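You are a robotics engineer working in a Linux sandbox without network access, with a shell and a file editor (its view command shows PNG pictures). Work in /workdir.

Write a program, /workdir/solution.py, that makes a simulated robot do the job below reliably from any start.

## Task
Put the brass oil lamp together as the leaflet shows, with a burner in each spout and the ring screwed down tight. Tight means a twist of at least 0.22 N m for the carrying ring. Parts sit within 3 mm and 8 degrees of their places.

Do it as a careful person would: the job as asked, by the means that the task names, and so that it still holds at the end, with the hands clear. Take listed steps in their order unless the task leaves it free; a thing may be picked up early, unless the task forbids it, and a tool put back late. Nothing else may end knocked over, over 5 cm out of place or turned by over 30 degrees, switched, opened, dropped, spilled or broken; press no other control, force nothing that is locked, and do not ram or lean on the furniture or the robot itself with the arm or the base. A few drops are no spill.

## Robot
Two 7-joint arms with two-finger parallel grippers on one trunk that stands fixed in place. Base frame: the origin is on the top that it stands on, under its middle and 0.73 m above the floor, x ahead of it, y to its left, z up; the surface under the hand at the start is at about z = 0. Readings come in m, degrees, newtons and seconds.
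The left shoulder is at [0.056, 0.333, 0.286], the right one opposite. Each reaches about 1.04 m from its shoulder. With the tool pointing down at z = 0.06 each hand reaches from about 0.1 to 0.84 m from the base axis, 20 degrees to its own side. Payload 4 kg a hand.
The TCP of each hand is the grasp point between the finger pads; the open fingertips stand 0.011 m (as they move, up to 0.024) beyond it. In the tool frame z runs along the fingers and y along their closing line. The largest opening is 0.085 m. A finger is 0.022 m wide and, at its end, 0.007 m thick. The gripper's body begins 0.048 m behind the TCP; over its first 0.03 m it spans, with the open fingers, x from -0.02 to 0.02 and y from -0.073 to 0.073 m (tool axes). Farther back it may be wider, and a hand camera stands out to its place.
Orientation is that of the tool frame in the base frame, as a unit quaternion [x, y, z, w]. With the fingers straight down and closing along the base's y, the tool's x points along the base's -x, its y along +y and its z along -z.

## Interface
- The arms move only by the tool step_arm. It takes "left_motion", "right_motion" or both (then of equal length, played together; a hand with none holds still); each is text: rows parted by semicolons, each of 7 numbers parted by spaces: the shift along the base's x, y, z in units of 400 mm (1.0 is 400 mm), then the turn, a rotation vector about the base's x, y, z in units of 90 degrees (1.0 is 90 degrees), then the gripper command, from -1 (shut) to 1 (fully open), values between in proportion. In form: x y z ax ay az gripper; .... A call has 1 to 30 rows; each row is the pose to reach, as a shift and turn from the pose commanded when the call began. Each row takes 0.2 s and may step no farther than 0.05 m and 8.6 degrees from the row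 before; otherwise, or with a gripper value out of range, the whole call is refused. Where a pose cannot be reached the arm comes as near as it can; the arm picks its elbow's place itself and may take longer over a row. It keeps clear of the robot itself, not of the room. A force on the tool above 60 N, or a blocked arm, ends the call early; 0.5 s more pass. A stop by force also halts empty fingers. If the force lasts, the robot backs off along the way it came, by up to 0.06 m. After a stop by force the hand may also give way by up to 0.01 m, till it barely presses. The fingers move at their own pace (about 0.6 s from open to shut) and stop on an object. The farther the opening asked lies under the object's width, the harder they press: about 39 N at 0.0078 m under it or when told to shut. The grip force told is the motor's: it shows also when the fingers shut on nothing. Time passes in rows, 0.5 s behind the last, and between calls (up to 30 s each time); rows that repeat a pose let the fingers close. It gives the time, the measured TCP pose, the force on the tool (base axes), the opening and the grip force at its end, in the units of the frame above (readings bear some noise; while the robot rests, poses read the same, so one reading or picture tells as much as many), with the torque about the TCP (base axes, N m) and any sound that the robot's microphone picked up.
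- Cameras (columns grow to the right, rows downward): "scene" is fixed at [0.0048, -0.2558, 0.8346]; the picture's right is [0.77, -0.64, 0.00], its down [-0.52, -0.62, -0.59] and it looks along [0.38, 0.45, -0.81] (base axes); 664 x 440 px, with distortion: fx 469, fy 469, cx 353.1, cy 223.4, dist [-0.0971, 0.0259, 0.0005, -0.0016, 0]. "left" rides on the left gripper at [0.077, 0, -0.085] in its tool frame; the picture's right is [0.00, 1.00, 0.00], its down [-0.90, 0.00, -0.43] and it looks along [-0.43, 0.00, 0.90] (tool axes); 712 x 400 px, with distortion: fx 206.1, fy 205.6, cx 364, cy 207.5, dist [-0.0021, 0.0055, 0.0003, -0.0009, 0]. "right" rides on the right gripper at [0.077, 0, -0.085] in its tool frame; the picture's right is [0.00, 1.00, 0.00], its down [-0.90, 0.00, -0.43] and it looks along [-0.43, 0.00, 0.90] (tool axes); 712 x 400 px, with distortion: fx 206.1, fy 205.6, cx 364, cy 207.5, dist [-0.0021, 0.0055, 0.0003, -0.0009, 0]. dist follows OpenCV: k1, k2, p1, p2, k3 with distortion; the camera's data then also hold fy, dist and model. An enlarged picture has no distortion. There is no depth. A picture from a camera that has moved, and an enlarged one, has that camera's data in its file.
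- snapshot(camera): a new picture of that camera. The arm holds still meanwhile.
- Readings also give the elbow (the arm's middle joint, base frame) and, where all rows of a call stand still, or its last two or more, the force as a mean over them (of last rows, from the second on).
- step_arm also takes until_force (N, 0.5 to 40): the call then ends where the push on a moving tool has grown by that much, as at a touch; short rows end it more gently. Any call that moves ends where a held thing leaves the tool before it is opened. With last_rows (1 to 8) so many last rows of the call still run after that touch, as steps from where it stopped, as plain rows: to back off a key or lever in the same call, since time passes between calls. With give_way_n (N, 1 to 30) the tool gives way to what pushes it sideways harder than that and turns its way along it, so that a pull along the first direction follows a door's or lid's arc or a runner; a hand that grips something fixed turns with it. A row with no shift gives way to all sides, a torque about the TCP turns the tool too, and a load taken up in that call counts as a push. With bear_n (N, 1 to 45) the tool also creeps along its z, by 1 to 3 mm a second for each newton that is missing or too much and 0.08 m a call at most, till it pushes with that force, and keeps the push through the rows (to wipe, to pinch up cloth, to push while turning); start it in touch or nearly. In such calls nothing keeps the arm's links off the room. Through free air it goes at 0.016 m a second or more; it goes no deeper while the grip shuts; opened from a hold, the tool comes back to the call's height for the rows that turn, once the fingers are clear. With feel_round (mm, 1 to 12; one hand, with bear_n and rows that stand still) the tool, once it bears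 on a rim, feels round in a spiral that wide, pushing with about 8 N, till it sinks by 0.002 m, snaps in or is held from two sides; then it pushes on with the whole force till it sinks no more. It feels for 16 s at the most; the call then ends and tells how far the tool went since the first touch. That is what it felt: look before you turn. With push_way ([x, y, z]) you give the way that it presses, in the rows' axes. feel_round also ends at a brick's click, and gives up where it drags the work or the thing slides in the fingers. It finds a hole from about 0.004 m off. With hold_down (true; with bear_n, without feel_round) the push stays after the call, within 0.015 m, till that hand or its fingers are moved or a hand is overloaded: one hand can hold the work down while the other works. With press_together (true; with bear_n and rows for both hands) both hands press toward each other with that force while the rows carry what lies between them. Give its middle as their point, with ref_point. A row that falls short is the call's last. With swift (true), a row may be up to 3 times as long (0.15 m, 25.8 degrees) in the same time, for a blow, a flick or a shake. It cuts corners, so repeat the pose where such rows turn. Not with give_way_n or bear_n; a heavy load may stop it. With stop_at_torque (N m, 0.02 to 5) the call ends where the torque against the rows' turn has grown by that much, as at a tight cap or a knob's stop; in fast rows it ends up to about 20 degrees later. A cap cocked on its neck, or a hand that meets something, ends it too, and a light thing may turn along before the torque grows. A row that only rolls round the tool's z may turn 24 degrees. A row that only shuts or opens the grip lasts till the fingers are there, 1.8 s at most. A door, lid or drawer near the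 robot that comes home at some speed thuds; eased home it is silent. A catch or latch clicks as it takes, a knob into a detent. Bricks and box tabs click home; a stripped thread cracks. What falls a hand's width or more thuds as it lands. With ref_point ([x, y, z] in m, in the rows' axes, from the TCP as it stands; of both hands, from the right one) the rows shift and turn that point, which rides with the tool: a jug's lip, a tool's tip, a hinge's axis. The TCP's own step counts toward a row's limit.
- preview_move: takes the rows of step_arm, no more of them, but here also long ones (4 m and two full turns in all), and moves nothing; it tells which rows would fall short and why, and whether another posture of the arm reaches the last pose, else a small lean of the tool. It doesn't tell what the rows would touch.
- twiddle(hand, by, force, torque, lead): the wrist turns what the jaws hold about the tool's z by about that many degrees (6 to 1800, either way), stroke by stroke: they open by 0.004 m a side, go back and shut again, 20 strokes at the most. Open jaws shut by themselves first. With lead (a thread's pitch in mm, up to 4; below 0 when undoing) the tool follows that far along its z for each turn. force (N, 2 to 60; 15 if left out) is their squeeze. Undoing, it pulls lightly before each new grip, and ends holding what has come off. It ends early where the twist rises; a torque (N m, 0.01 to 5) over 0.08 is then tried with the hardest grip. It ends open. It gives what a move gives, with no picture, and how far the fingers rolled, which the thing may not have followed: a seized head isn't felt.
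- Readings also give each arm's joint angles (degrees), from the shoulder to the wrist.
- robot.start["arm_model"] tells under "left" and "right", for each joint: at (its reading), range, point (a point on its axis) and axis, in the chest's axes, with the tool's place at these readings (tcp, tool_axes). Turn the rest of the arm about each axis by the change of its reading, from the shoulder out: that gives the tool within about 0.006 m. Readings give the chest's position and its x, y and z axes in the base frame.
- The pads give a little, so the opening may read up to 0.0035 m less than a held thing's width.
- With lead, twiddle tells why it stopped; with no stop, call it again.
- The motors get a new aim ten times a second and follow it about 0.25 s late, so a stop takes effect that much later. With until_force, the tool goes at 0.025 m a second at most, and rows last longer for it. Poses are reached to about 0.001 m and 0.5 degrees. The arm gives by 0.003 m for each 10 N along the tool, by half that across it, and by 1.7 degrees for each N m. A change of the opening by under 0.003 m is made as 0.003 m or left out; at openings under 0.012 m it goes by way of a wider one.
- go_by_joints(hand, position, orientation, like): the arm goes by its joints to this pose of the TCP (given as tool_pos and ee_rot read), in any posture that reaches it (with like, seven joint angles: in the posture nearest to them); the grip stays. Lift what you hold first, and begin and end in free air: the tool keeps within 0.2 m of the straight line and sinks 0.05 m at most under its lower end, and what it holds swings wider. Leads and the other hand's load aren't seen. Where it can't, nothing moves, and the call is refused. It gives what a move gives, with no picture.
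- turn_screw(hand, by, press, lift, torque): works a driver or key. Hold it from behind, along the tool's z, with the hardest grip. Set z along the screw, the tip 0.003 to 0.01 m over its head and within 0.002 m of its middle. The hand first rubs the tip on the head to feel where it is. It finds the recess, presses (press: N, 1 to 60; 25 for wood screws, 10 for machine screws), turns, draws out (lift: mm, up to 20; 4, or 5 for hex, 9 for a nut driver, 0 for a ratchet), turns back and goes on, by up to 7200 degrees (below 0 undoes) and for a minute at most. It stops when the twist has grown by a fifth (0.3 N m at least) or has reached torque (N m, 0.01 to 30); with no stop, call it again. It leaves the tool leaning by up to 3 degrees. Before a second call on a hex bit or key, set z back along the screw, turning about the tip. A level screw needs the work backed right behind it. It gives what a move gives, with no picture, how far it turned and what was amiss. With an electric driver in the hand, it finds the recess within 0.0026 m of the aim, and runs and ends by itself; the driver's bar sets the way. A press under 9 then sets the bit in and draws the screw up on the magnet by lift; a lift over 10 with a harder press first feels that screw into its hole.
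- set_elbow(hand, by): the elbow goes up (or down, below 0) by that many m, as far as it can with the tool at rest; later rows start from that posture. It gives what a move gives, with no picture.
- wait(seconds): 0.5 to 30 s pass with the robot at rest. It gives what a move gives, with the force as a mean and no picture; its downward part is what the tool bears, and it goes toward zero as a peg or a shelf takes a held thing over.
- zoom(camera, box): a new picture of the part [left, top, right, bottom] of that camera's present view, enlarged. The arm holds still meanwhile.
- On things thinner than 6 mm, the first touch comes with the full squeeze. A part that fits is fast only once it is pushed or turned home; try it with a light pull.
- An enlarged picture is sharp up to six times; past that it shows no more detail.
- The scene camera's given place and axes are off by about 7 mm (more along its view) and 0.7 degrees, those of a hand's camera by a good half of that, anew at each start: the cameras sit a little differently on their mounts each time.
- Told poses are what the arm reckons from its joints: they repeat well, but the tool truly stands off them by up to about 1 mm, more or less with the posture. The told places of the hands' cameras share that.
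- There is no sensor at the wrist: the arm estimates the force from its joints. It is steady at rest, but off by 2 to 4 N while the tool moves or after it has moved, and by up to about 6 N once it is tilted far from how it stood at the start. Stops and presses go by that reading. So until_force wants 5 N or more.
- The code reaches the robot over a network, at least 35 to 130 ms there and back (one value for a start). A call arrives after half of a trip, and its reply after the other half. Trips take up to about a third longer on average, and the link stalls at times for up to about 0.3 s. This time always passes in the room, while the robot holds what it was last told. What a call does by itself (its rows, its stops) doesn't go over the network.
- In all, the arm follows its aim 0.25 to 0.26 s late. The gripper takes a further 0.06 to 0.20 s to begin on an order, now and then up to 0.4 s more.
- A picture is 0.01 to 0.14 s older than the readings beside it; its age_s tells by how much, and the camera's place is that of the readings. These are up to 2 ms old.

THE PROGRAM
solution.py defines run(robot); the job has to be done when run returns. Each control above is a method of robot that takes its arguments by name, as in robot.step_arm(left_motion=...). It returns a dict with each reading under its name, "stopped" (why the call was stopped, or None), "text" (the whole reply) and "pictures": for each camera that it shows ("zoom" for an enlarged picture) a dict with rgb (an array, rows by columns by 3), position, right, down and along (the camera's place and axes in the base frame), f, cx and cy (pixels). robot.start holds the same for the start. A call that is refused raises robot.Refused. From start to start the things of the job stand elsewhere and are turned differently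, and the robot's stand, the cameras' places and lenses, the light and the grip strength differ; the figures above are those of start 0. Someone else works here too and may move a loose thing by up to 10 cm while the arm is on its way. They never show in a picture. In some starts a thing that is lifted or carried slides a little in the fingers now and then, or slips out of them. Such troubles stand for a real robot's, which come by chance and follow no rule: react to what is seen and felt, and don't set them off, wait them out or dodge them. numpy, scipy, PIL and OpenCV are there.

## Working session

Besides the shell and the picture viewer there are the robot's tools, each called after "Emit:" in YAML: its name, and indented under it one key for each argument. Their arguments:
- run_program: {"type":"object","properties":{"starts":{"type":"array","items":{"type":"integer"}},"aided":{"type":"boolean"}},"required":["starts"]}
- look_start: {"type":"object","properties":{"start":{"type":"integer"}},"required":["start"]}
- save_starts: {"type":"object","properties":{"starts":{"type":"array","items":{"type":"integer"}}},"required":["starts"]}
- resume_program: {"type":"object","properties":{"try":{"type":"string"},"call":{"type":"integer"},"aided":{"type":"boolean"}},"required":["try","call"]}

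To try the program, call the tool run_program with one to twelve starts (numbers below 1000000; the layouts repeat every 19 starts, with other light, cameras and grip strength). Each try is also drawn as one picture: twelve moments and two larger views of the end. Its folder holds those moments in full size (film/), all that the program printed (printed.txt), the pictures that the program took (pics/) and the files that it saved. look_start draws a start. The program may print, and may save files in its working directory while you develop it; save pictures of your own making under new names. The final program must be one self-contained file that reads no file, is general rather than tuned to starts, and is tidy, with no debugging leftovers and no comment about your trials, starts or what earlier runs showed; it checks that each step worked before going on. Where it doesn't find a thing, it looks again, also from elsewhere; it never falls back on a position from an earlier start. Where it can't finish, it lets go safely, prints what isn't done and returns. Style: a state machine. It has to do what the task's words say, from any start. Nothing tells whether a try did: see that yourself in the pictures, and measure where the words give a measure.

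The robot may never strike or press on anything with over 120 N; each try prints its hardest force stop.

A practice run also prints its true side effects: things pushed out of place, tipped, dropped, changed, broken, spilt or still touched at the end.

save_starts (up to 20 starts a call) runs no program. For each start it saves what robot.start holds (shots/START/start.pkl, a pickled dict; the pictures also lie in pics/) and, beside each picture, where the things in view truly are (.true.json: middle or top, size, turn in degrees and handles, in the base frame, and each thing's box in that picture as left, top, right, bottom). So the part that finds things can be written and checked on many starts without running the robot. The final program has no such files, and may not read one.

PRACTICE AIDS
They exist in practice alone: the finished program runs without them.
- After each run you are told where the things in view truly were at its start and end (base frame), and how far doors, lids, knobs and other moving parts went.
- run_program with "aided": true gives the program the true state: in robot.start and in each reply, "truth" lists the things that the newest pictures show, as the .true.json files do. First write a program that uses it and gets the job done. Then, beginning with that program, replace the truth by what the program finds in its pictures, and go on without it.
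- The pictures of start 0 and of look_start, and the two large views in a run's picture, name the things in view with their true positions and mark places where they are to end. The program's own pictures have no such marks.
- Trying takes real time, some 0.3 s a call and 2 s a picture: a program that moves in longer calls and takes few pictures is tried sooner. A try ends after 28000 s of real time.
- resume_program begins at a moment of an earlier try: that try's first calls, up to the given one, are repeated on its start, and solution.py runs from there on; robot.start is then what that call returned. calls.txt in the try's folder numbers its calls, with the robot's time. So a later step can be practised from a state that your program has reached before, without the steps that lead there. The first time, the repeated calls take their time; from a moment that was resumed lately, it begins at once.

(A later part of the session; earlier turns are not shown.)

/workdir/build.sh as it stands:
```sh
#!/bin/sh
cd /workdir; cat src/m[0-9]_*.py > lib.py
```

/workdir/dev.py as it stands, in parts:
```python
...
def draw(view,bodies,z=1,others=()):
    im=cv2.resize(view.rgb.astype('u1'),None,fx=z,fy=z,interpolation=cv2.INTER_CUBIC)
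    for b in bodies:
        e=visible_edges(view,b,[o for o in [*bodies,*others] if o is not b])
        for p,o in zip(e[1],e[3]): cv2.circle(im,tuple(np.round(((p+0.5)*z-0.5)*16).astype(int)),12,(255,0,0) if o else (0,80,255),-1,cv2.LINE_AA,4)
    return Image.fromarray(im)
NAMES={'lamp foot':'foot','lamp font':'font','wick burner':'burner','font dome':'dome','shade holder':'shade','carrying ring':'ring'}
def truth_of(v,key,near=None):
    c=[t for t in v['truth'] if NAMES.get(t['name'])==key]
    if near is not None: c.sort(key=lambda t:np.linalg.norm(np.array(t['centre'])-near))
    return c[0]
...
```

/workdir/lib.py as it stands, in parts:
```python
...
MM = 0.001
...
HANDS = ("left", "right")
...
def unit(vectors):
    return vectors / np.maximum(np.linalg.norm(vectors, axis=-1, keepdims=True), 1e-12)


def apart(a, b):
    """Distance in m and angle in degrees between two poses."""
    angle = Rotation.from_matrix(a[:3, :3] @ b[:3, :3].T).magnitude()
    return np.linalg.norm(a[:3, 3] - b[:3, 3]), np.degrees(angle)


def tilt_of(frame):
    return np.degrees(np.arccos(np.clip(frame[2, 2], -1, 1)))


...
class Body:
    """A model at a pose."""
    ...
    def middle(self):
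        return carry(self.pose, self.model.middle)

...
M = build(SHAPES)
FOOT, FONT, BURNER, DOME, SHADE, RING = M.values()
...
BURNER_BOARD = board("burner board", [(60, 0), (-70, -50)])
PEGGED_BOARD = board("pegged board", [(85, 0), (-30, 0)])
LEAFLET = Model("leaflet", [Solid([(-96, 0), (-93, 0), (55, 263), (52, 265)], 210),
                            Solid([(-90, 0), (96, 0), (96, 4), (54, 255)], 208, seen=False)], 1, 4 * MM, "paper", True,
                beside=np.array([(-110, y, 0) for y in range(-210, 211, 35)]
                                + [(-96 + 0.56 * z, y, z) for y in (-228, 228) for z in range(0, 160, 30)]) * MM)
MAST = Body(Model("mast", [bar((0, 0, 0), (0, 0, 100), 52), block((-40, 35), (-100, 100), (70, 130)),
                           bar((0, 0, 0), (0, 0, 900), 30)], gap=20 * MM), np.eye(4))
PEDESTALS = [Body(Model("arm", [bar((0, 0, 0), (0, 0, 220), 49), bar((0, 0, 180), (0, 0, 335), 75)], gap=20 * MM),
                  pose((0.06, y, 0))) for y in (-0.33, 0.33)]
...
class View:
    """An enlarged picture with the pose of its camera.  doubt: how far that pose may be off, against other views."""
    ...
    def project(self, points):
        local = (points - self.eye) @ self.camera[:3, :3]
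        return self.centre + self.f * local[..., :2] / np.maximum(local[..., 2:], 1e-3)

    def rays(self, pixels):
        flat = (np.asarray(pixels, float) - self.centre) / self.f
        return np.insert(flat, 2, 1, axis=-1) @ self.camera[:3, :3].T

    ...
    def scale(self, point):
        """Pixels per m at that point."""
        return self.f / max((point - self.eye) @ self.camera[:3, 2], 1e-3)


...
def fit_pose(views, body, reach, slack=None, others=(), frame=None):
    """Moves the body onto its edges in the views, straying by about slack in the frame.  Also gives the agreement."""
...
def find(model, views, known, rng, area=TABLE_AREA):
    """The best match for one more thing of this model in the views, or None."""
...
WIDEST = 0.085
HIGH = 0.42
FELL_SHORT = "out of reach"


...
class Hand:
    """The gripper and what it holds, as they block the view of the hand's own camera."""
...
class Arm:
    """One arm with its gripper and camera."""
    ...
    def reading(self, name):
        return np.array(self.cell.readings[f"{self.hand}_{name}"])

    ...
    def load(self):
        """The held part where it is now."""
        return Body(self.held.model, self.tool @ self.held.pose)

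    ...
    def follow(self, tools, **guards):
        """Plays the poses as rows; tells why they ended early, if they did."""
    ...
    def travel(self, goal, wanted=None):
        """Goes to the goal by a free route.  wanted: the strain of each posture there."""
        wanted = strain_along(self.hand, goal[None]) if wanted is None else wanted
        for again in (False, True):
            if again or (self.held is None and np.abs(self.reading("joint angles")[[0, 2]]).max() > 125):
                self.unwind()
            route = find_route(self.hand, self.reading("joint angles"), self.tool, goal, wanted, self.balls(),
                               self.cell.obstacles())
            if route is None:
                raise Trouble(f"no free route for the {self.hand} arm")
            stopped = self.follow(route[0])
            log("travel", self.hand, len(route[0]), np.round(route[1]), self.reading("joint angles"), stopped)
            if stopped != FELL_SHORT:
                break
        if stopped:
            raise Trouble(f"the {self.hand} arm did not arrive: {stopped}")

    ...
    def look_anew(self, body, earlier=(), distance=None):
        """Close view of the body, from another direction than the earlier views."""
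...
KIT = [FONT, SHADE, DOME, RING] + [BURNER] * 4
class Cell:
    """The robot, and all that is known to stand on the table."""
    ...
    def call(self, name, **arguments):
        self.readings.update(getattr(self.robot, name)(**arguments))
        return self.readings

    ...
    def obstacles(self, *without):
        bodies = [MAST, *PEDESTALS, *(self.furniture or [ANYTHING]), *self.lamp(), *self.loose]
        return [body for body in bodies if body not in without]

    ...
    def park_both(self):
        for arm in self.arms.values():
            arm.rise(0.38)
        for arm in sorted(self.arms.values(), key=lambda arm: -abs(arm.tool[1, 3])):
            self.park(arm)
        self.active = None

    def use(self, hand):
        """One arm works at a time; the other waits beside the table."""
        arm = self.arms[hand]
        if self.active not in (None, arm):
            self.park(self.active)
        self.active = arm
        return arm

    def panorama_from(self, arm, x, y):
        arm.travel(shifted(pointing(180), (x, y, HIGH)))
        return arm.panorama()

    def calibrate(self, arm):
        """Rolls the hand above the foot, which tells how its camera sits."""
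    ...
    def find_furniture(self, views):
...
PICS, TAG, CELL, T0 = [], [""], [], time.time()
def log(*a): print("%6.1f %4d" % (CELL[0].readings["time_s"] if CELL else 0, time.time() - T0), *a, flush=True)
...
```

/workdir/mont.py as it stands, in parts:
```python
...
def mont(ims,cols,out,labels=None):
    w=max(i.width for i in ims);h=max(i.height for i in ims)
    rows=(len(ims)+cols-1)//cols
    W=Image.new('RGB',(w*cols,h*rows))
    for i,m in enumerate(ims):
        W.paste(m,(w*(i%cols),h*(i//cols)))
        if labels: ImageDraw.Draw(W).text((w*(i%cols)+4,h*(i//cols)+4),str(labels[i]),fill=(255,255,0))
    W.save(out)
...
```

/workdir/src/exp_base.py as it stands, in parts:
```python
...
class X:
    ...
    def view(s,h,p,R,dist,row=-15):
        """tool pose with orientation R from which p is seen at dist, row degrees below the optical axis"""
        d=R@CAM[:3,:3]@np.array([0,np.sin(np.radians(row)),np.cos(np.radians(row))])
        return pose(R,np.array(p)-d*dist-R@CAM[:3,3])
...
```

```bash
cd /workdir && ls start0/pics shots/0 shots/0/pics runs/016_start3 runs/016_start3/film; cat tab.py vw.py mont.py rect.py; python3 tab.py 0 3; cat runs/016_start3/log.txt | head -70
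```

```text
runs/016_start3:
calls.txt
film
film.png
log.txt
pics
printed.txt
solution.py
views.pkl

runs/016_start3/film:
00_0s.png
01_16s.png
02_40s.png
03_53s.png
04_87s.png
05_99s.png
06_119s.png
07_133s.png
08_152s.png
09_170s.png
10_208s.png
11_232s.png

shots/0:
pics
start.pkl

shots/0/pics:
000_left.json
000_left.png
000_left.true.json
000_right.json
000_right.png
000_right.true.json
000_scene.json
000_scene.png
000_scene.true.json

start0/pics:
000_left.json
000_left.png
000_right.json
000_right.png
000_scene.json
000_scene.png
import json,pickle,sys
for s in map(int,sys.argv[1:]):
    d=pickle.load(open(f'shots/{s}/start.pkl','rb'))
    print('== start',s,'L',d['left_tool_pos'],d['left_ee_rot'],'R',d['right_tool_pos'],d['right_ee_rot'],'chest',d['chest position'],'scene',d['pictures']['scene']['position'], d['pictures']['scene']['f'],d['pictures']['left']['f'])
    seen={}
    for c in ['scene','left','right']:
        for t in json.load(open(f'shots/{s}/pics/000_{c}.true.json'))['things']:
            k=(t['name'],tuple(t['centre']))
            seen.setdefault(k,[t,''])[1]+=c[0]
    for k,(t,c) in seen.items():
        print('  %-14s'%t['name'],t['centre'],t['size'],t['yaw'],t['tilt'],t['foot_top_z'],c,{a:b for a,b in t.items() if a not in('name','centre','size','yaw','tilt','foot_top_z','box')} or '')
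import pickle,sys
from PIL import Image
from mont import mont
V=pickle.load(open(sys.argv[1]+'/views.pkl','rb'))
idx=list(map(int,sys.argv[3:])) or range(len(V))
cols=int(sys.argv[2])
mont([Image.fromarray(V[i]['rgb']) for i in idx],cols,'/tmp/a.png',['%d %s'%(i,V[i]['name']) for i in idx])
import pickle,sys
from PIL import Image,ImageDraw
def mont(ims,cols,out,labels=None):
    w=max(i.width for i in ims);h=max(i.height for i in ims)
    rows=(len(ims)+cols-1)//cols
    W=Image.new('RGB',(w*cols,h*rows))
    for i,m in enumerate(ims):
        W.paste(m,(w*(i%cols),h*(i//cols)))
        if labels: ImageDraw.Draw(W).text((w*(i%cols)+4,h*(i//cols)+4),str(labels[i]),fill=(255,255,0))
    W.save(out)
if __name__=='__main__':
    cam=sys.argv[1]; ss=list(map(int,sys.argv[3:]))
    ims=[Image.fromarray(pickle.load(open(f'shots/{s}/start.pkl','rb'))['pictures'][cam]['rgb']) for s in ss]
    mont(ims,3,sys.argv[2],ss)
import pickle,numpy as np,cv2
def rectify(v,p,ex,ez,xr,zr,s=6,grid=5):
    xs=np.arange(xr[0]*s,xr[1]*s)/s;zs=np.arange(zr[1]*s,zr[0]*s,-1)/s
    P=np.array(p)+1e-3*(xs[None,:,None]*np.array(ex)+zs[:,None,None]*np.array(ez))-v['position']
    d=P@v['along'];u=v['cx']+v['f']*(P@v['right'])/d;w=v['cy']+v['f']*(P@v['down'])/d
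    im=cv2.remap(np.ascontiguousarray(v['rgb']),u.astype('f4'),w.astype('f4'),cv2.INTER_CUBIC);o=im.copy()
    for x in range(xr[0],xr[1]):
        if x%grid==0:
            cv2.line(o,((x-xr[0])*s,0),((x-xr[0])*s,9999),(0,255,255) if x%(2*grid)==0 else(0,90,255),1)
    for z in range(zr[0],zr[1]):
        if z%grid==0:
            cv2.line(o,(0,(zr[1]-z)*s),(9999,(zr[1]-z)*s),(0,255,255) if z%(2*grid)==0 else(0,90,255),1)
    im=cv2.addWeighted(im,0.65,o,0.35,0)
    for x in range(xr[0],xr[1]):
        if x%(2*grid)==0:cv2.putText(im,str(x),((x-xr[0])*s+2,12),0,0.4,(255,255,255))
    for z in range(zr[0],zr[1]):
        if z%(2*grid)==0:cv2.putText(im,str(z),(2,(zr[1]-z)*s-2),0,0.4,(255,255,255))
    return im
def facing(v,p):
    d=np.array(p)-v['position'];d[2]=0;d/=np.linalg.norm(d);return np.cross(d,[0,0,1.])
== start 0 L [0.4278, 0.3349, 0.3439] [0.001, 1.0, 0.0, 0.001] R [0.3713, -0.0572, 0.3263] [0.0, 1.0, -0.001, 0.001] chest [0.0, 0.0002, 0.2858] scene [ 0.0048 -0.2558  0.8346] 469.0 206.1
  lamp foot      [0.395, 0.141, 0.111] [0.124, 0.124, 0.222] -68.0 0 [0.0, 0.222] slr 
  lamp font      [0.315, 0.383, 0.039] [0.152, 0.152, 0.046] -50.0 0 [0.016, 0.062] slr 
  wick burner    [0.387, 0.028, 0.017] [0.016, 0.016, 0.034] -94.0 0 [0.0, 0.034] slr 
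  wick burner    [0.167, -0.033, 0.017] [0.016, 0.016, 0.034] 49.0 0 [0.0, 0.034] slr 
  wick burner    [0.34, -0.008, 0.023] [0.016, 0.016, 0.034] -90.0 0 [0.006, 0.04] slr 
  wick burner    [0.34, -0.06, 0.023] [0.016, 0.016, 0.034] -90.0 0 [0.006, 0.04] slr 
  font dome      [0.503, 0.41, 0.036] [0.044, 0.044, 0.04] 105.0 0 [0.016, 0.056] slr 
  shade holder   [0.395, -0.09, 0.04] [0.13, 0.048, 0.048] 93.0 0 [0.016, 0.064] slr 
  carrying ring  [0.301, -0.157, 0.013] [0.044, 0.021, 0.063] 84.0 85 [-0.009, 0.035] slr 
  burner board   [0.385, -0.06, 0.013] [0.16, 0.25, 0.026] -90.0 0 [0.0, 0.026] slr 
  pegged board   [0.385, 0.36, 0.013] [0.16, 0.25, 0.026] -90.0 0 [0.0, 0.026] slr 
  lamp leaflet   [0.606, 0.15, 0.133] [0.42, 0.193, 0.265] -90.0 0 [0.0, 0.265] slr 
== start 3 L [0.4343, 0.327, 0.2768] [-0.001, 1.0, -0.001, 0.001] R [0.4502, -0.0921, 0.2878] [0.001, 1.0, 0.0, 0.0] chest [0.0001, -0.0001, 0.2858] scene [ 0.0091 -0.1372  0.9875] 477.5 206.1
  lamp foot      [0.337, 0.121, 0.111] [0.124, 0.124, 0.222] -79.0 0 [0.0, 0.222] slr 
  lamp font      [0.249, 0.415, 0.025] [0.152, 0.152, 0.046] -160.0 7 [-0.01, 0.06] slr 
  wick burner    [0.335, -0.001, 0.008] [0.016, 0.016, 0.034] -178.0 90 [-0.002, 0.017] slr 
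  wick burner    [0.171, -0.128, 0.017] [0.016, 0.016, 0.034] -118.0 0 [0.0, 0.034] slr 
  wick burner    [0.213, 0.008, 0.008] [0.016, 0.016, 0.034] 11.0 90 [-0.002, 0.017] slr 
  wick burner    [0.29, -0.11, 0.023] [0.016, 0.016, 0.034] -90.0 0 [0.006, 0.04] slr 
  font dome      [0.453, 0.447, 0.016] [0.044, 0.044, 0.04] -154.0 106 [-0.017, 0.049] slr 
  shade holder   [0.372, -0.147, 0.04] [0.13, 0.048, 0.048] 59.0 0 [0.016, 0.064] slr 
  carrying ring  [0.283, -0.203, 0.017] [0.044, 0.021, 0.063] -168.0 77 [-0.001, 0.035] slr 
  pegged board   [0.335, 0.31, 0.013] [0.16, 0.25, 0.026] -90.0 0 [0.0, 0.026] slr 
  lamp leaflet   [0.556, 0.1, 0.133] [0.42, 0.193, 0.265] -90.0 0 [0.0, 0.265] slr 
  burner board   [0.335, -0.11, 0.013] [0.16, 0.25, 0.026] -90.0 0 [0.0, 0.026] slr 
   9.1    5 travel left 30 [-17.  10.  41.  84.  -7.  88.  13.] [-71.    9.7 -24.9  83.4   4.   87.6   1. ] None
  16.6    9 travel right 31 [-17.  10.  41.  84.  -7.  88.  13.] [-29.2   8.5  25.5  84.5  -3.5  87.8   9.9] None
  18.7   10 travel left 7 [-47.  -8. -40.  91.  -5.  95.   7.] [-55.8  -7.7 -45.7  90.3  -5.6  95.1   9.9] None
  21.0   13 travel left 6 [ 11.  13. -31.  73.   7.  96. -41.] [ -4.7  19.5 -57.9  71.1  16.6  98.1 -49.3] None
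  24.9   18 travel left 11 [  37.    6.    0.  101.   -0.   73. -117.] [   0.8    8.2  -41.   100.2    5.7   73.5 -123.5] None
  29.1   21 travel left 17 [ -9.   9. -53. 101.   8.  74.  -6.] [-16.   13.5 -64.1  99.6  12.6  74.7 -10.4] None
  32.8   24 travel left 15 [ -9.   9. -53. 101.   8.  74. 104.] [-22.7  34.3 -95.4  99.5  34.2  85.2  72.8] None
  32.8   26 calibrate left [ 1.42 -2.48 -0.24] mm [0.15 0.2  0.17] deg [0.34 0.12] 0.8866639967961554
  39.9   30 travel left 26 [-50.   8.   0.  84.  -0.  88.   5.] [-88.5  13.5 -49.   82.4  10.   88.7  -5.2] None
  42.1   31 travel right 7 [ 1. -6.  0. 91.  0. 95. -1.] [-1.7 -5.8 -1.2 91.1 -0.2 94.8  0.4] None
  45.0   35 travel right 6 [ 34.  12.  -0.  73.   0.  96. -34.] [ 20.2  12.1 -17.5  72.8   3.7  95.4 -37.2] None
  47.8   38 travel right 8 [  59.   31.   -0.   64.    0.   84. -119.] [  56.1   31.2   -4.3   64.6    2.6   84.2 -120.2] None
  52.7   42 travel right 17 [59. 31. -0. 64.  0. 84.  1.] [ 42.7  34.9 -31.7  63.1  17.8  87.  -10.7] None
  56.5   45 travel right 15 [ 59.  31.  -0.  64.   0.  84. 111.] [ 32.8  41.3 -56.7  63.   33.3  91.3  89.1] None
  56.5   47 calibrate right [-3.93 -1.91 -3.28] mm [-0.09  0.1  -0.17] deg [0.34 0.12] 0.8617788461538461
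  56.5   60 font (array([247.31, 417.72,  24.03]), np.float64(7.745247522834462))
  56.5   64 shade holder (array([ 372.46, -147.41,   41.38]), np.float64(1.037198393900458))
  56.5   66 dome (array([ 289.29, -199.6 ,   29.39]), np.float64(45.34458492715628))
  56.5   68 ring (array([451.17, 426.06,  34.99]), np.float64(170.4316451404734))
  56.5   70 burner (array([336.57,  -0.21,  12.44]), np.float64(167.12880826036286))
  56.5   71 burner (array([215.04,   9.24,  12.12]), np.float64(156.79207506149854))
  56.5   72 burner (array([ 291.37, -109.35,   28.52]), np.float64(1.1461800368305965))
  56.5   73 burner (array([ 172.11, -127.42,   21.8 ]), np.float64(1.8717432351712529))
  77.0   82 travel right 9 [ 37.   6.  -0. 100.   0.  73. 143.] [ -3.8  31.7 -55.5 119.4  36.   47.3 106.4] None
  78.7   84 travel right 4 [-29.  31. -63. 124.  38.  47. 152.] [-30.8  35.5 -67.  123.   43.7  50.7 147.5] None
  78.7   85 dome [ 287.04 -199.34   27.9 ] 45.867040665398925 0.2986425339366516
  88.7   91 travel right 36 [ 41.  18.  28. 101. -25.  84. -35.] [-123.8  -40.7 -119.5  111.4  -45.4   79.8   -3.2] None
  88.7   92 dome [ 286.93 -199.02   30.44] 37.61027009359295 0.3057228915662651
  89.8   92 travel right 1 [ 34.  29.  20. 112. -30.  63. -26.] [-123.8  -40.6 -119.4  110.9  -45.2   80.1   -3.5] None
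  89.8   93 dome [ 286.59 -198.85   30.94] 34.044880794264024 0.3023516237402016
  91.6   94 travel right 4 [ 23.  20.  27. 129. -23.  58.  -9.] [-134.6  -32.7 -112.1  128.1  -34.2   71.2   16.1] None
  91.6   95 dome [ 285.47 -196.89   31.02] 30.648761639175834 0.2822719449225473
 101.6  100 travel right 8 [ 41.  28.  -0. 112.  -5.  65.  -8.] [ 31.4  28.3 -13.3 111.9   0.4  64.8 -14.3] None
 101.6  101 dome [ 285.61 -197.11   31.41] 30.446780296813408 0.28686720469552457
 103.6  102 travel right 4 [ 41.  37.  -0.  81.  -5.  86. -10.] [ 33.2  37.4 -12.   81.5   1.1  85.8 -14.9] None
 105.3  104 travel right 5 [20. 37. -0. 82.  4. 86.  9.] [15.2 36.9 -7.8 82.   8.1 86.3  5.4] None
 105.3  106 shade holder [ 372.19 -146.44   40.11] 0.48983777934838285 0.7025316455696202
 109.8  108 travel right 11 [  95.   18.   30.  123.   22.   47. -112.] [ 102.2   17.5   39.8  124.4   19.9   45.2 -107.9] None
 109.8  109 shade holder [ 372.24 -146.55   39.24] 0.7428796276801296 0.7654584221748401
 112.8  111 travel right 9 [ 31.  15.  36. 124. -32.  64. -35.] [ 34.2  14.1  41.4 124.8 -32.3  64.8 -33.2] None
 112.8  112 shade holder [ 372.63 -146.59   39.27] 0.3981979726897418 0.7689243027888446
 114.1  112 travel right 1 [ 30.  15.  36. 124. -32.  64. -35.] [ 34.3  13.9  41.5 124.7 -32.   65.1 -33.5] None
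 114.1  113 shade holder [ 372.69 -146.49   39.18] 0.217358848074983 0.773840206185567
 116.3  114 travel right 5 [ 12.  32.  -0.  92. -26.  67. -59.] [ 34.   34.8  35.8  92.5 -42.2  77.2 -44.5] None
 116.3  115 shade holder [ 372.43 -146.65   39.37] 0.2036411175172693 0.7664543524416136
 118.7  117 travel right 5 [ 46.  32.  19. 112. -48.  49. -54.] [ 53.5  32.2  29.5 113.2 -53.7  53.5 -48.5] None
 120.7  118 travel right 6 [  73.   34.   17.  106.  -14.   43. -138.] [ 100.8   47.1   64.5  107.7  -50.3   59.6 -104.8] None
 120.7  120 burner [336.09  -2.39   7.28] 91.05891677456172 0.8278145695364238
 125.3  122 travel right 13 [ 39.  34.  -0.  78. -24.  78. -62.] [ 61.6  48.8  41.1  88.7 -52.5  76.7 -33.2] None
 125.3  123 burner [335.91  -2.58   8.05] 91.09948061408679 0.7553648068669528
 129.8  126 travel right 18 [ 61.  15.  -0.  90.   0.  75. -31.] [ 83.8  33.4  32.1 111.6 -25.5  42.1  -6.4] None
 129.8  126 burner [336.03  -2.47   7.8 ] 90.90610660184181 0.7788461538461539
 132.6  128 travel right 9 [75. 41. 15. 94.  2. 67. 28.] [78.1 41.3 21.3 95.5 -1.7 67.2 31.7] None
 132.6  129 burner [336.15  -2.26   7.33] 90.55782739030057 0.8117647058823529
 135.4  131 travel right 9 [53. 39. 15. 70. -1. 95. 20.] [ 60.7  49.2  28.4  80.7 -11.4  78.1  28.1] None
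 135.4  131 burner [335.94  -2.16   7.65] 90.67270707278693 0.7467105263157895
 137.5  133 travel right 5 [67. 36. 16. 91. -6. 80. 11.] [ 73.   41.7  27.3  95.5 -13.6  72.2  18.9] None
 139.4  134 travel right 6 [ 82.  37.  16.  89. -13.  81.  -2.] [ 86.3  41.9  23.5  93.7 -18.3  73.6   4.6] None
 139.4  136 burner [212.35   6.54   6.26] 145.80612202297624 0.35842293906810035
 142.8  137 travel right 8 [ 58.  32.  19. 117. -31.  57. -18.] [ 70.3  34.1  36.5 118.1 -38.4  62.7  -8.2] None
 142.8  138 burner [212.61   6.77   7.38] 144.83062472065916 0.42919389978213507
 145.6  140 travel right 9 [  95.   28.   21.  121.  -17.   34. -122.] [119.6  36.6  59.1 122.6 -45.2  46.6 -91.7] None
 145.6  141 burner [212.28   6.94   7.25] 144.22223265165402 0.4132231404958678
 151.7  144 travel right 25 [ 70.  27. -21. 108.  23.  70.  17.] [ 98.5  33.5  19.1 112.6   6.3  55.5  34.8] None
 151.7  145 burner [212.21   7.02   7.17] 144.44189566524201 0.3953488372093023
 152.8  145 travel right 1 [ 98.  34.  18. 112.   7.  56.  34.] [ 98.4  32.9  18.9 112.9   6.3  55.2  35.2] None
 152.8  146 burner [212.27   7.21   7.28] 145.12520728393307 0.3286334056399132
 158.4  149 travel right 22 [-17.  10.  41.  84.  -7.  88.  13.] [  5.2  15.8  74.8  85.4 -15.3  90.4  23.9] None
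 161.2  151 travel left 11 [-24. -17. -41. 113. -11.  80. -43.] [-58.2 -29.3 -51.7 112.  -22.5  87.5 -18.5] None
 163.2  153 travel left 6 [ 32.  21. -22.  79.   8.  82. -84.] [-93.6 -39.6 -96.1  77.5 -39.6  96.  -39. ] None
```

View /workdir/start0/pics/000_scene.png

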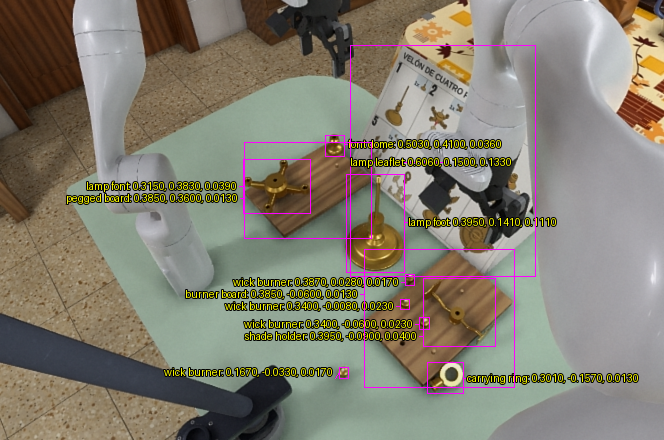

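```bash
cd /workdir && python3 - <<'E'
import re
s=open('src/m4_arms.py').read()
s=s.replace("""            stopped = self.follow(route[0])
""","""            stopped = self.follow(route[0] + [goal] * SETTLE)
""")
s=s.replace("HIGH = 0.42\n","HIGH = 0.42\nSETTLE = 2\n")
open('src/m4_arms.py','w').write(s)
E
cat > src/e9.py <<'E'

_travel=Arm.travel
def travel(self,goal,wanted=None):
    _travel(self,goal,wanted)
    a=self.tool;self.cell.call('wait',seconds=0.5);b=self.tool
    log('settle','goal %.2f mm %.2f deg'%(apart(a,goal)[0]*1e3,apart(a,goal)[1]),'drift %.2f mm %.2f deg'%(apart(a,b)[0]*1e3,apart(a,b)[1]),self.reading('contact_force'),self.reading('ft_torque'))
Arm.travel=travel
@developed
def run(robot):
    c=Cell(robot);CELL.append(c);c.park_both();V=[]
    for h in HANDS:
        a=c.use(h);TAG[0]='pano'
        vs=[c.panorama_from(a,x,a.side*y) for x,y in((0.33,0.33),(0.39,0.11))];V+=vs
        c.foot=c.foot or find(FOOT,vs,[],c.rng);TAG[0]='cal';c.calibrate(a)
        for v in vs: v.camera=v.told@a.mount
    c.find_furniture(V)
    for m in KIT:
        b=find(m,V,[c.furniture[0],c.foot]+c.loose,c.rng);log(m.name,b and (b.middle*1e3,tilt_of(b.pose)))
        if b:c.loose.append(b)
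    for k,b in sorted(enumerate(c.loose+[c.foot]),key=lambda kb:kb[1].middle[1]):
        if b.model is BURNER and k>5: continue
        a=c.use('left' if b.middle[1]>0.05 else 'right');vs=[];TAG[0]='%d %s'%(k,b.model.name)
        try:
          for i in range(6 if b.model is not BURNER else 4):
            vs.append(a.look_anew(b,vs))
            if i==1 and b.model is not FOOT:
                n=find(b.model,vs,c.obstacles(b,*c.furniture[1:],MAST,*PEDESTALS),c.rng,b.middle[:2]+[[-.05],[.05]])
                if n: b.pose=n.pose
            if i:
                f,g=fit_pose(vs,b,3*MM,others=c.obstacles(b));b.pose=f.pose;log(b.model.name,f.middle*1e3,tilt_of(f.pose),g)
        except Trouble as t: log(t)
E
./build.sh; cat lib.py src/e9.py > solution.py
```

```text
(no output)
```

Emit:
run_program:
  starts: [0,3,4,16]
  aided: true

```text
start 0: the program ran to its end; ended at 268 s after 164 calls; force stops 0; side effects: none; picture: runs/017_start0/film.png
truly, at the start (base frame, m): lamp foot middle [0.395, 0.141, 0.111], turned -68.0 degrees; lamp font middle [0.315, 0.383, 0.039], turned -50.0 degrees; wick burner middle [0.387, 0.028, 0.017], turned -94.0 degrees; wick burner middle [0.167, -0.033, 0.017], turned 49.0 degrees; wick burner middle [0.34, -0.008, 0.023], turned -90.0 degrees; wick burner middle [0.34, -0.06, 0.023], turned -90.0 degrees; font dome middle [0.503, 0.41, 0.036], turned 105.0 degrees; shade holder middle [0.395, -0.09, 0.04], turned 93.0 degrees; carrying ring middle [0.301, -0.157, 0.013], turned 84.0 degrees; burner board middle [0.385, -0.06, 0.013], turned -90.0 degrees; pegged board middle [0.385, 0.36, 0.013], turned -90.0 degrees; lamp leaflet middle [0.606, 0.15, 0.133], turned -90.0 degrees
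truly, at the end (base frame, m): lamp foot middle [0.395, 0.141, 0.111], turned -68.0 degrees; lamp font middle [0.315, 0.383, 0.039], turned -50.0 degrees; wick burner middle [0.387, 0.028, 0.017], turned -94.0 degrees; wick burner middle [0.167, -0.033, 0.017], turned 49.0 degrees; wick burner middle [0.34, -0.008, 0.023], turned -90.0 degrees; wick burner middle [0.34, -0.06, 0.023], turned -90.0 degrees; font dome middle [0.503, 0.41, 0.036], turned 105.0 degrees; shade holder middle [0.395, -0.09, 0.04], turned 93.0 degrees; carrying ring middle [0.301, -0.157, 0.013], turned 84.0 degrees; pegged board middle [0.385, 0.36, 0.013], turned -90.0 degrees; lamp leaflet middle [0.606, 0.15, 0.133], turned -90.0 degrees

start 3: the program ran to its end; ended at 323 s after 180 calls; force stops 0; side effects: none; picture: runs/017_start3/film.png
truly, at the start (base frame, m): lamp foot middle [0.337, 0.121, 0.111], turned -79.0 degrees; lamp font middle [0.249, 0.415, 0.025], turned -160.0 degrees; wick burner middle [0.335, -0.001, 0.008], turned -178.0 degrees; wick burner middle [0.171, -0.128, 0.017], turned -118.0 degrees; wick burner middle [0.213, 0.008, 0.008], turned 11.0 degrees; wick burner middle [0.29, -0.11, 0.023], turned -90.0 degrees; font dome middle [0.453, 0.447, 0.016], turned -154.0 degrees; shade holder middle [0.372, -0.147, 0.04], turned 59.0 degrees; carrying ring middle [0.283, -0.203, 0.017], turned -168.0 degrees; pegged board middle [0.335, 0.31, 0.013], turned -90.0 degrees; lamp leaflet middle [0.556, 0.1, 0.133], turned -90.0 degrees; burner board middle [0.335, -0.11, 0.013], turned -90.0 degrees
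truly, at the end (base frame, m): lamp foot middle [0.337, 0.121, 0.111], turned -79.0 degrees; lamp font middle [0.249, 0.415, 0.025], turned -160.0 degrees; wick burner middle [0.335, -0.001, 0.008], turned -178.0 degrees; wick burner middle [0.171, -0.128, 0.017], turned -118.0 degrees; wick burner middle [0.213, 0.008, 0.008], turned 11.0 degrees; wick burner middle [0.29, -0.11, 0.023], turned -90.0 degrees; font dome middle [0.453, 0.447, 0.016], turned -154.0 degrees; shade holder middle [0.372, -0.147, 0.04], turned 59.0 degrees; carrying ring middle [0.283, -0.203, 0.017], turned -168.0 degrees; pegged board middle [0.335, 0.31, 0.013], turned -90.0 degrees; lamp leaflet middle [0.556, 0.1, 0.133], turned -90.0 degrees

start 4: the program ran to its end; ended at 289 s after 172 calls; force stops 0; side effects: none; picture: runs/017_start4/film.png
truly, at the start (base frame, m): lamp foot middle [0.312, 0.102, 0.111], turned -128.0 degrees; lamp font middle [0.25, 0.383, 0.039], turned 117.0 degrees; wick burner middle [0.204, -0.022, 0.017], turned 11.0 degrees; wick burner middle [0.106, -0.075, 0.017], turned 173.0 degrees; wick burner middle [0.29, -0.058, 0.023], turned -90.0 degrees; wick burner middle [0.319, -0.256, 0.017], turned -53.0 degrees; font dome middle [0.42, 0.31, 0.036], turned -90.0 degrees; shade holder middle [0.417, -0.231, 0.021], turned -6.0 degrees; carrying ring middle [0.285, -0.178, 0.024], turned 151.0 degrees; lamp leaflet middle [0.556, 0.1, 0.133], turned -90.0 degrees; pegged board middle [0.335, 0.31, 0.013], turned -90.0 degrees; burner board middle [0.335, -0.11, 0.013], turned -90.0 degrees
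truly, at the end (base frame, m): lamp foot middle [0.312, 0.102, 0.111], turned -128.0 degrees; lamp font middle [0.25, 0.383, 0.039], turned 117.0 degrees; wick burner middle [0.204, -0.022, 0.017], turned 11.0 degrees; wick burner middle [0.106, -0.075, 0.017], turned 173.0 degrees; wick burner middle [0.29, -0.058, 0.023], turned -90.0 degrees; wick burner middle [0.319, -0.256, 0.017], turned -53.0 degrees; font dome middle [0.42, 0.31, 0.036], turned -90.0 degrees; shade holder middle [0.417, -0.231, 0.021], turned -6.0 degrees; carrying ring middle [0.285, -0.178, 0.024], turned 151.0 degrees; pegged board middle [0.335, 0.31, 0.013], turned -90.0 degrees; lamp leaflet middle [0.556, 0.1, 0.133], turned -90.0 degrees; burner board middle [0.335, -0.11, 0.013], turned -90.0 degrees

start 16: the program ran to its end; ended at 285 s after 173 calls; force stops 0; side effects: none; picture: runs/017_start16/film.png
truly, at the start (base frame, m): lamp foot middle [0.329, -0.112, 0.111], turned 14.0 degrees; lamp font middle [0.241, 0.092, 0.039], turned -139.0 degrees; wick burner middle [0.33, -0.22, 0.017], turned 129.0 degrees; wick burner middle [0.152, -0.261, 0.017], turned -28.0 degrees; wick burner middle [0.29, -0.258, 0.023], turned -90.0 degrees; wick burner middle [0.287, -0.469, 0.017], turned 66.0 degrees; font dome middle [0.4, 0.141, 0.036], turned 52.0 degrees; shade holder middle [0.371, -0.329, 0.04], turned 51.0 degrees; carrying ring middle [0.265, -0.36, 0.047], turned 0.0 degrees; lamp leaflet middle [0.556, -0.1, 0.133], turned -90.0 degrees; burner board middle [0.335, -0.31, 0.013], turned -90.0 degrees; pegged board middle [0.335, 0.11, 0.013], turned -90.0 degrees
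truly, at the end (base frame, m): lamp foot middle [0.329, -0.112, 0.111], turned 14.0 degrees; lamp font middle [0.241, 0.092, 0.039], turned -139.0 degrees; wick burner middle [0.33, -0.22, 0.017], turned 129.0 degrees; wick burner middle [0.152, -0.261, 0.017], turned -28.0 degrees; wick burner middle [0.29, -0.258, 0.023], turned -90.0 degrees; wick burner middle [0.287, -0.469, 0.017], turned 66.0 degrees; font dome middle [0.4, 0.141, 0.036], turned 52.0 degrees; shade holder middle [0.371, -0.329, 0.04], turned 51.0 degrees; carrying ring middle [0.265, -0.36, 0.047], turned 0.0 degrees; pegged board middle [0.335, 0.11, 0.013], turned -90.0 degrees; lamp leaflet middle [0.556, -0.1, 0.133], turned -90.0 degrees
```

```bash
cd /workdir; grep -h settle runs/017_start3/log.txt | head -50; for r in 0 3 4 16; do echo; grep -v "settle\|travel" runs/017_start$r/log.txt | cut -c1-130 | awk 'NR<=10 || NR%3==0'; done
```

```text
  11.0    6 settle goal 0.24 mm 0.18 deg drift 0.00 mm 0.00 deg [ 1.  -1.3  1. ] [ 0.34  0.22 -0.05]
  19.8   10 settle goal 1.02 mm 0.71 deg drift 0.00 mm 0.00 deg [ 2.8  1.2 -0.4] [-0.08  0.36 -0.03]
  23.2   12 settle goal 0.28 mm 0.00 deg drift 0.14 mm 0.00 deg [ 1.6 -0.7  1.2] [-0.02  0.3   0.17]
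  27.0   16 settle goal 0.50 mm 0.53 deg drift 0.22 mm 0.11 deg [ 1.5 -1.2  1.6] [0.04 0.28 0.08]
  32.2   22 settle goal 0.46 mm 0.32 deg drift 0.14 mm 0.16 deg [ 1.3 -1.3  0.8] [ 0.06  0.24 -0.15]
  37.9   26 settle goal 0.65 mm 0.35 deg drift 0.10 mm 0.00 deg [ 0.7 -0.5  1.3] [-0.11  0.26  0.03]
  43.0   29 settle goal 0.43 mm 0.23 deg drift 0.10 mm 0.00 deg [ 1.1 -1.9  0.8] [ 0.42  0.27 -0.21]
  51.4   36 settle goal 0.30 mm 0.48 deg drift 0.10 mm 0.00 deg [ 0.1 -0.4  1.1] [-0.11  0.13 -0.12]
  54.8   38 settle goal 0.90 mm 0.60 deg drift 0.28 mm 0.00 deg [ 1.2 -1.3  0.5] [ 0.26  0.23 -0.14]
  58.5   43 settle goal 0.70 mm 0.11 deg drift 0.22 mm 0.00 deg [ 2.1 -1.4  1. ] [ 0.23  0.24 -0.19]
  62.5   47 settle goal 0.52 mm 0.25 deg drift 0.22 mm 0.10 deg [ 0.9 -0.5  2.8] [ 0.28  0.1  -0.02]
  68.1   52 settle goal 0.56 mm 0.19 deg drift 0.00 mm 0.10 deg [ 0.7 -0.7  1.6] [ 0.18  0.04 -0.04]
  73.3   56 settle goal 0.96 mm 0.42 deg drift 0.10 mm 0.00 deg [ 0.5 -0.4 -0.2] [ 0.28 -0.01 -0.18]
 104.1  114 settle goal 0.26 mm 0.20 deg drift 0.14 mm 0.11 deg [ 1.6 -0.8  1.5] [0.22 0.04 0.08]
 107.0  117 settle goal 0.45 mm 0.19 deg drift 0.10 mm 0.00 deg [0.5 0.6 1.9] [ 0.05  0.04 -0.06]
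 131.2  136 settle goal 1.09 mm 0.42 deg drift 0.10 mm 0.00 deg [1.8 0.9 0.5] [ 0.15  0.22 -0.18]
 133.8  138 settle goal 0.25 mm 0.38 deg drift 0.10 mm 0.00 deg [1.4 1.8 0.6] [0.04 0.2  0.01]
 137.1  141 settle goal 0.25 mm 0.49 deg drift 0.17 mm 0.00 deg [0.8 1.  1. ] [ 0.16  0.12 -0.14]
 141.4  145 settle goal 0.78 mm 0.32 deg drift 0.17 mm 0.00 deg [ 1.7 -2.1  1.1] [ 0.47 -0.17 -0.25]
 144.8  148 settle goal 0.44 mm 0.41 deg drift 0.14 mm 0.00 deg [-0.2 -2.4 -0.1] [ 0.41 -0.17 -0.08]
 148.0  150 settle goal 0.61 mm 0.30 deg drift 0.22 mm 0.00 deg [0.1 0.2 0.8] [ 0.12 -0.27 -0.04]
 158.2  162 settle goal 0.59 mm 0.37 deg drift 0.10 mm 0.00 deg [ 2.  -1.7  0.7] [0.01 0.36 0.07]
 162.4  165 settle goal 0.80 mm 0.33 deg drift 0.10 mm 0.00 deg [-0.6  1.1  0.4] [ 0.06  0.01 -0.18]
 165.1  168 settle goal 0.82 mm 0.28 deg drift 0.14 mm 0.20 deg [-0.2  1.8  0.7] [-0.06 -0.02 -0.18]
 168.7  171 settle goal 0.88 mm 0.28 deg drift 0.30 mm 0.00 deg [ 0.3 -1.5  1. ] [ 0.42 -0.07 -0.15]
 172.4  174 settle goal 1.15 mm 0.28 deg drift 0.17 mm 0.11 deg [ 1.6 -0.8 -0.5] [ 0.29  0.23 -0.1 ]
 175.8  177 settle goal 1.09 mm 0.26 deg drift 0.10 mm 0.00 deg [ 0.7 -1.1  1.2] [ 0.32  0.21 -0.17]
 182.4  183 settle goal 0.64 mm 0.17 deg drift 0.22 mm 0.00 deg [0.3 0.7 2.8] [-0.04 -0.15 -0.11]
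 188.4  187 settle goal 0.38 mm 0.26 deg drift 0.28 mm 0.00 deg [-0.2 -0.7  1.3] [ 0.09 -0.16 -0.2 ]
 191.4  190 settle goal 0.33 mm 0.26 deg drift 0.17 mm 0.00 deg [1.7 0.6 1.7] [ 0.06  0.13 -0.19]
 194.3  192 settle goal 0.71 mm 0.18 deg drift 0.17 mm 0.16 deg [-0.7  0.1  0.7] [ 0.32 -0.02 -0.07]
 201.0  199 settle goal 0.44 mm 0.26 deg drift 0.10 mm 0.00 deg [ 1.1 -1.5  2. ] [ 0.27  0.16 -0.17]
 204.6  202 settle goal 0.28 mm 0.17 deg drift 0.14 mm 0.00 deg [ 1.5  0.7 -0.6] [ 0.17  0.19 -0.19]
 210.5  206 settle goal 0.47 mm 0.34 deg drift 0.37 mm 0.11 deg [2.9 0.  1. ] [ 0.06  0.38 -0.07]
 214.8  208 settle goal 0.58 mm 0.35 deg drift 0.17 mm 0.00 deg [ 0.8 -0.4  1.7] [0.11 0.27 0.03]
 218.2  211 settle goal 0.83 mm 0.30 deg drift 0.37 mm 0.00 deg [ 0.  -1.7  1.2] [ 0.14  0.08 -0.22]
 223.7  215 settle goal 0.15 mm 0.13 deg drift 0.22 mm 0.13 deg [ 1.  -0.1  2.3] [-0.21  0.09  0.07]
 228.0  219 settle goal 0.48 mm 0.23 deg drift 0.14 mm 0.16 deg [-0.4 -2.6  0.7] [ 0.31 -0.07 -0.08]
 242.1  230 settle goal 0.29 mm 0.23 deg drift 0.20 mm 0.00 deg [ 0.7 -1.4  0.4] [ 0.15  0.16 -0.21]
 249.9  235 settle goal 0.45 mm 0.34 deg drift 0.36 mm 0.14 deg [ 0.5 -1.3  0.6] [ 0.19  0.13 -0.06]
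 257.9  241 settle goal 0.81 mm 0.43 deg drift 0.30 mm 0.16 deg [ 1.2 -1.   1.6] [ 0.04  0.17 -0.09]
 272.1  249 settle goal 0.26 mm 0.40 deg drift 0.10 mm 0.11 deg [ 2.1 -1.2  1.2] [-0.08  0.26  0.06]
 285.5  265 settle goal 0.56 mm 0.36 deg drift 0.17 mm 0.00 deg [ 1.6 -2.1 -0.4] [ 0.14  0.27 -0.44]
 289.2  269 settle goal 0.39 mm 0.21 deg drift 0.10 mm 0.00 deg [-1.1 -1.2  1.4] [ 0.02 -0.3  -0.11]
 293.0  272 settle goal 0.35 mm 0.23 deg drift 0.22 mm 0.00 deg [ 0.7 -2.1  1.1] [ 0.12  0.09 -0.14]
 299.4  277 settle goal 0.70 mm 0.30 deg drift 0.14 mm 0.00 deg [-0.1 -2.6 -0.4] [ 0.36 -0.06 -0.25]
 303.8  281 settle goal 0.61 mm 0.19 deg drift 0.17 mm 0.19 deg [-0.6 -0.6  0.5] [ 0.    0.05 -0.12]
 306.7  284 settle goal 0.56 mm 0.47 deg drift 0.24 mm 0.00 deg [-0.8 -2.6 -0.1] [ 0.13 -0.14 -0.11]
 311.0  287 settle goal 0.68 mm 0.26 deg drift 0.10 mm 0.00 deg [ 1.  -0.8  1.9] [-0.24  0.16  0.06]
 314.2  290 settle goal 0.60 mm 0.28 deg drift 0.24 mm 0.16 deg [ 1.5 -1.   1.6] [-0.06  0.18 -0.06]

  43.9   32 calibrate left [-1.51  0.98 -3.4 ] mm [ 0.25 -0.32 -0.06] deg [0.4  0.14] 0.9373253493013972
  81.8   63 calibrate right [-1.58 -2.   -4.61] mm [-0.17  0.12 -0.03] deg [0.4  0.14] 0.9289988033506182
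  81.8   86 font (array([314.14, 384.67,  36.44]), np.float64(1.4601869619400485))
  81.8   95 shade holder (array([394.03, -92.46,  39.14]), np.float64(0.21394495975918063))
  81.8   96 dome (array([503.22, 405.22,  43.6 ]), np.float64(0.9248005166471636))
  81.8   96 ring (array([ 300.05, -158.03,   14.97]), np.float64(85.40453201143647))
  81.8   97 burner (array([339.67,  -9.39,  25.65]), np.float64(0.2982012710384512))
  81.8   98 burner (array([339.62, -61.44,  24.88]), np.float64(0.9782636485479351))
  81.8   99 burner (array([386.64,  26.32,  18.57]), np.float64(0.9273960830799243))
  81.8  101 burner (array([165.5 , -33.43,  19.8 ]), np.float64(1.550269575570337))
 124.4  128 ring [ 300.82 -157.62   12.22] 84.8163368239867 0.5798212005108557
 135.3  137 ring [ 300.94 -157.33   12.71] 84.43388499111866 0.6128404669260701
 154.5  157 shade holder [395.09 -90.54  39.62] 0.22932818543628783 0.7022900763358778
 167.5  167 burner [339.46 -60.17  24.05] 0.2728594131434151 0.9113300492610837
 173.6  173 no free pose for the right arm
 197.4  190 foot [395.89 141.02 112.  ] 0.38715678486445965 0.962671905697446
 217.2  213 font [314.26 382.81  40.25] 0.8265056958255568 0.6792645556690501
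 237.8  227 font [315.02 382.5   39.86] 0.6812170459725192 0.6395446880269815
 257.2  247 dome [503.39 409.86  43.19] 0.7259551746449888 0.5621890547263682
 267.5  255 dome [503.02 406.68  39.03] 3.2409878409658353 0.4720457433290978

  43.0   32 calibrate left [ 2.34 -2.69  0.56] mm [ 0.13  0.14 -0.09] deg [0.34 0.12] 0.9547259729944401
  73.3   59 calibrate right [-3.45 -2.06 -3.48] mm [-0.15  0.   -0.07] deg [0.34 0.12] 0.8900398406374502
  73.3   74 font (array([246.81, 417.43,  24.39]), np.float64(7.536594596950623))
  73.3   87 shade holder (array([ 372.54, -147.43,   40.12]), np.float64(1.0642275708876476))
  73.3   88 dome (array([451.24, 445.03,  22.17]), np.float64(105.87698407865743))
  73.3   89 ring (array([ 284.62, -202.56,   20.21]), np.float64(78.02837936349523))
  73.3   91 burner (array([215.41,   9.47,  10.62]), np.float64(156.2392759006456))
  73.3   94 burner (array([336.82,  -1.05,  10.19]), np.float64(163.42392200589134))
  73.3   96 burner (array([ 172.77, -127.67,   23.3 ]), np.float64(3.3746178767955204))
  73.3   98 burner (array([ 291.28, -109.98,   27.41]), np.float64(3.1967079737124746))
 131.2  137 ring [ 281.69 -202.59   17.52] 75.61730310723274 0.5342820181112549
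 141.4  146 ring [ 282.51 -202.7    17.2 ] 77.31091959148242 0.5521512385919165
 162.4  166 shade holder [ 372.74 -146.47   39.46] 0.1693210332741425 0.7513597513597513
 175.8  179 burner [335.7   -2.65   7.39] 91.64570433820268 0.7785234899328859
 194.3  195 burner [214.64   7.11   8.23] 90.73435343214604 0.6795774647887324
 218.2  212 foot [338.   121.78 111.95] 0.21762614968822777 0.9793388429752066
 242.1  231 foot [337.93 122.02 112.02] 0.23489734429562964 0.9739663093415007
 285.5  267 font [248.62 415.41  25.35] 7.1549471645731915 0.6511954992967651
 299.4  278 font [249.29 415.35  25.52] 7.4740748432178465 0.6550868486352357
 314.2  291 dome [453.58 445.93  18.58] 106.5666023308339 0.7508854781582054

  42.3   30 calibrate left [-1.35 -1.06  7.76] mm [-0.36  0.35  0.02] deg [0.31 0.1 ] 0.9272151898734177
  72.9   55 calibrate right [ 0.06 -2.04 -1.47] mm [-0.27  0.24  0.14] deg [0.31 0.1 ] 0.9196357878068092
  72.9   60 font (array([249.41, 386.07,  38.06]), np.float64(0.8580672330322485))
  72.9   75 shade holder (array([ 415.53, -232.84,   19.55]), np.float64(81.59680424937801))
  72.9   77 dome (array([421.09, 307.32,  41.97]), np.float64(0.977324859895172))
  72.9   78 ring (array([ 284.24, -177.66,   26.02]), np.float64(96.20085755344441))
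  72.9   80 burner (array([104.83, -73.19,  20.26]), np.float64(1.7394993004607857))
  72.9   81 burner (array([289.2 , -57.58,  25.33]), np.float64(0.5324511914856568))
  72.9   82 burner (array([ 317.24, -255.76,   18.86]), np.float64(1.8506262444252572))
  72.9   85 burner (array([203.74, -20.29,  21.15]), np.float64(3.2873224010709072))
 106.9  110 shade holder [ 415.71 -230.73   20.52] 67.32527845398597 0.6879361914257228
 117.4  120 shade holder [ 416.2  -230.41   21.11] 67.0373321222721 0.6753183153770813
 136.7  138 ring [ 284.26 -176.79   23.18] 98.00848712875585 0.5376884422110553
 162.1  157 burner [103.37 -75.29  16.42] 0.1857085666503395 0.9154411764705882
 191.8  178 burner [287.72 -57.38  23.4 ] 5.2987053177186985 0.9354838709677419
 216.3  195 foot [312.06 101.46 112.35] 0.30586394513862847 0.966804979253112
 228.6  205 foot [312.01 101.65 112.4 ] 0.25026431592303183 0.9742268041237113
 246.7  223 dome [419.52 310.22  38.69] 3.022499921085871 0.6096866096866097
 262.5  245 font [249.8  382.09  39.28] 0.8120641077538892 0.6637931034482759
 281.5  259 font [250.3  382.07  39.72] 0.21107832344032415 0.6638078902229846

  39.8   29 calibrate left [-5.16 -1.22  7.05] mm [0.17 0.35 0.17] deg [ 0.33 -0.11] 0.8728139904610492
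  72.8   57 calibrate right [ 2.88 -0.33 -3.41] mm [-0.21 -0.06 -0.05] deg [ 0.33 -0.11] 0.9112806101967081
  72.8   71 font (array([241.15,  92.4 ,  38.7 ]), np.float64(0.5944449578470241))
  72.8   73 shade holder (array([ 372.7 , -331.25,   36.62]), np.float64(0.743329188172603))
  72.8   75 dome (array([401.58, 140.58,  40.  ]), np.float64(0.5157062352713753))
  72.8   76 ring (array([ 267.74, -360.52,   49.57]), np.float64(0.7469524497414847))
  72.8   78 burner (array([ 332.67, -220.19,   19.29]), np.float64(0.6860362098496088))
  72.8   79 burner (array([ 290.61, -469.56,   18.65]), np.float64(2.7020894307251377))
  72.8   81 burner (array([ 292.86, -258.23,   25.2 ]), np.float64(0.6325236339267648))
  72.8   83 burner (array([ 155.07, -261.44,   19.17]), np.float64(0.9755928751211266))
 106.6  103 burner [ 287.57 -469.06   16.84] 0.24190089565492762 0.8444976076555024
 123.5  119 ring [ 264.98 -360.39   50.53] 1.6166349774319144 0.6039453717754173
 134.2  129 ring [ 265.17 -360.12   49.99] 1.6546128398608173 0.5974025974025974
 153.5  148 shade holder [ 371.43 -328.38   38.89] 0.23075084983250563 0.7428785607196402
 169.2  161 burner [ 330.27 -220.02   16.34] 0.4434946680998766 0.9195402298850575
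 201.2  183 foot [ 329.41 -112.54  111.51] 0.15881001035152476 0.9789103690685413
 225.8  200 foot [ 330.18 -112.31  110.6 ] 0.2770061060638636 0.9670571010248902
 255.4  229 font [242.28  92.35  39.88] 1.3646510460427408 0.6629603891591382
 267.0  243 dome [400.95 137.95  41.42] 0.9879348415608901 0.7007575757575758
 280.2  253 dome [400.86 140.8   40.1 ] 2.6318908817153184 0.4992378048780488
```

```bash
cd /workdir && cat >> dev.py <<'E'

import lib
def sets(runs,key):
    """(views, body, others) for each closely viewed thing of this kind"""
    out=[]
    for run in runs:
        V=load(run)
        for tag in sorted({v['name'] for v in V if v['name'].endswith(M[key].name) and v['name'][0].isdigit()}):
            P=[v for v in V if v['name']==tag]
            vs=[]
            for v in P:
                w=View(v,v['mount'],v['cast'],0.4*MM);w.blockers=[Hand(v['tool'],v['width'])];vs.append(w)
            models={m.name:m for m in [*M.values(),BURNER_BOARD,PEGGED_BOARD,LEAFLET]}
            bodies=[Body(models[n],T) for n,T in V[-1]['bodies'] if n in models]
            aim=vs[-1].eye+unit(vs[-1].rays(vs[-1].size/2))*0.2
            b=min((b for b in bodies if b.model is M[key]),key=lambda b:sum(np.linalg.norm(w.project(b.middle)-w.size/2) for w in vs))
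            out.append([vs,b,[o for o in bodies if o is not b],run,truth_of(V[0],key,b.middle) if any(NAMES.get(t['name'])==key for t in V[0]['truth']) else None])
    return out
def crop(view,b,size=330,others=(),over=True):
    c=view.project(b.middle);r=b.model.radius*view.scale(b.middle)*1.15;z=size/(2*r)
    im=draw(view,[b] if over else [],z,others)
    x,y=(c+0.5)*z
    return im.crop((int(x-size/2),int(y-size/2),int(x+size/2),int(y+size/2)))
RUNS=['017_start0','017_start3','017_start4','017_start16']
E
python3 - <<'E'
from dev import *
S=sets(RUNS,'dome');ims=[]
for vs,b,o,run,t in S[:3]:
    print(run,len(vs),t and t['centre'],b.middle*1e3)
    ims+=[crop(v,b,400,o) for v in vs[:4]]
mont(ims,4,'/tmp/a.png')
E
```

```text
017_start0 6 [0.503, 0.41, 0.036] [502.93 406.63  38.83]
017_start3 6 [0.453, 0.447, 0.016] [453.6  445.78  18.49]
017_start4 6 [0.42, 0.31, 0.036] [420.22 310.    37.4 ]
```

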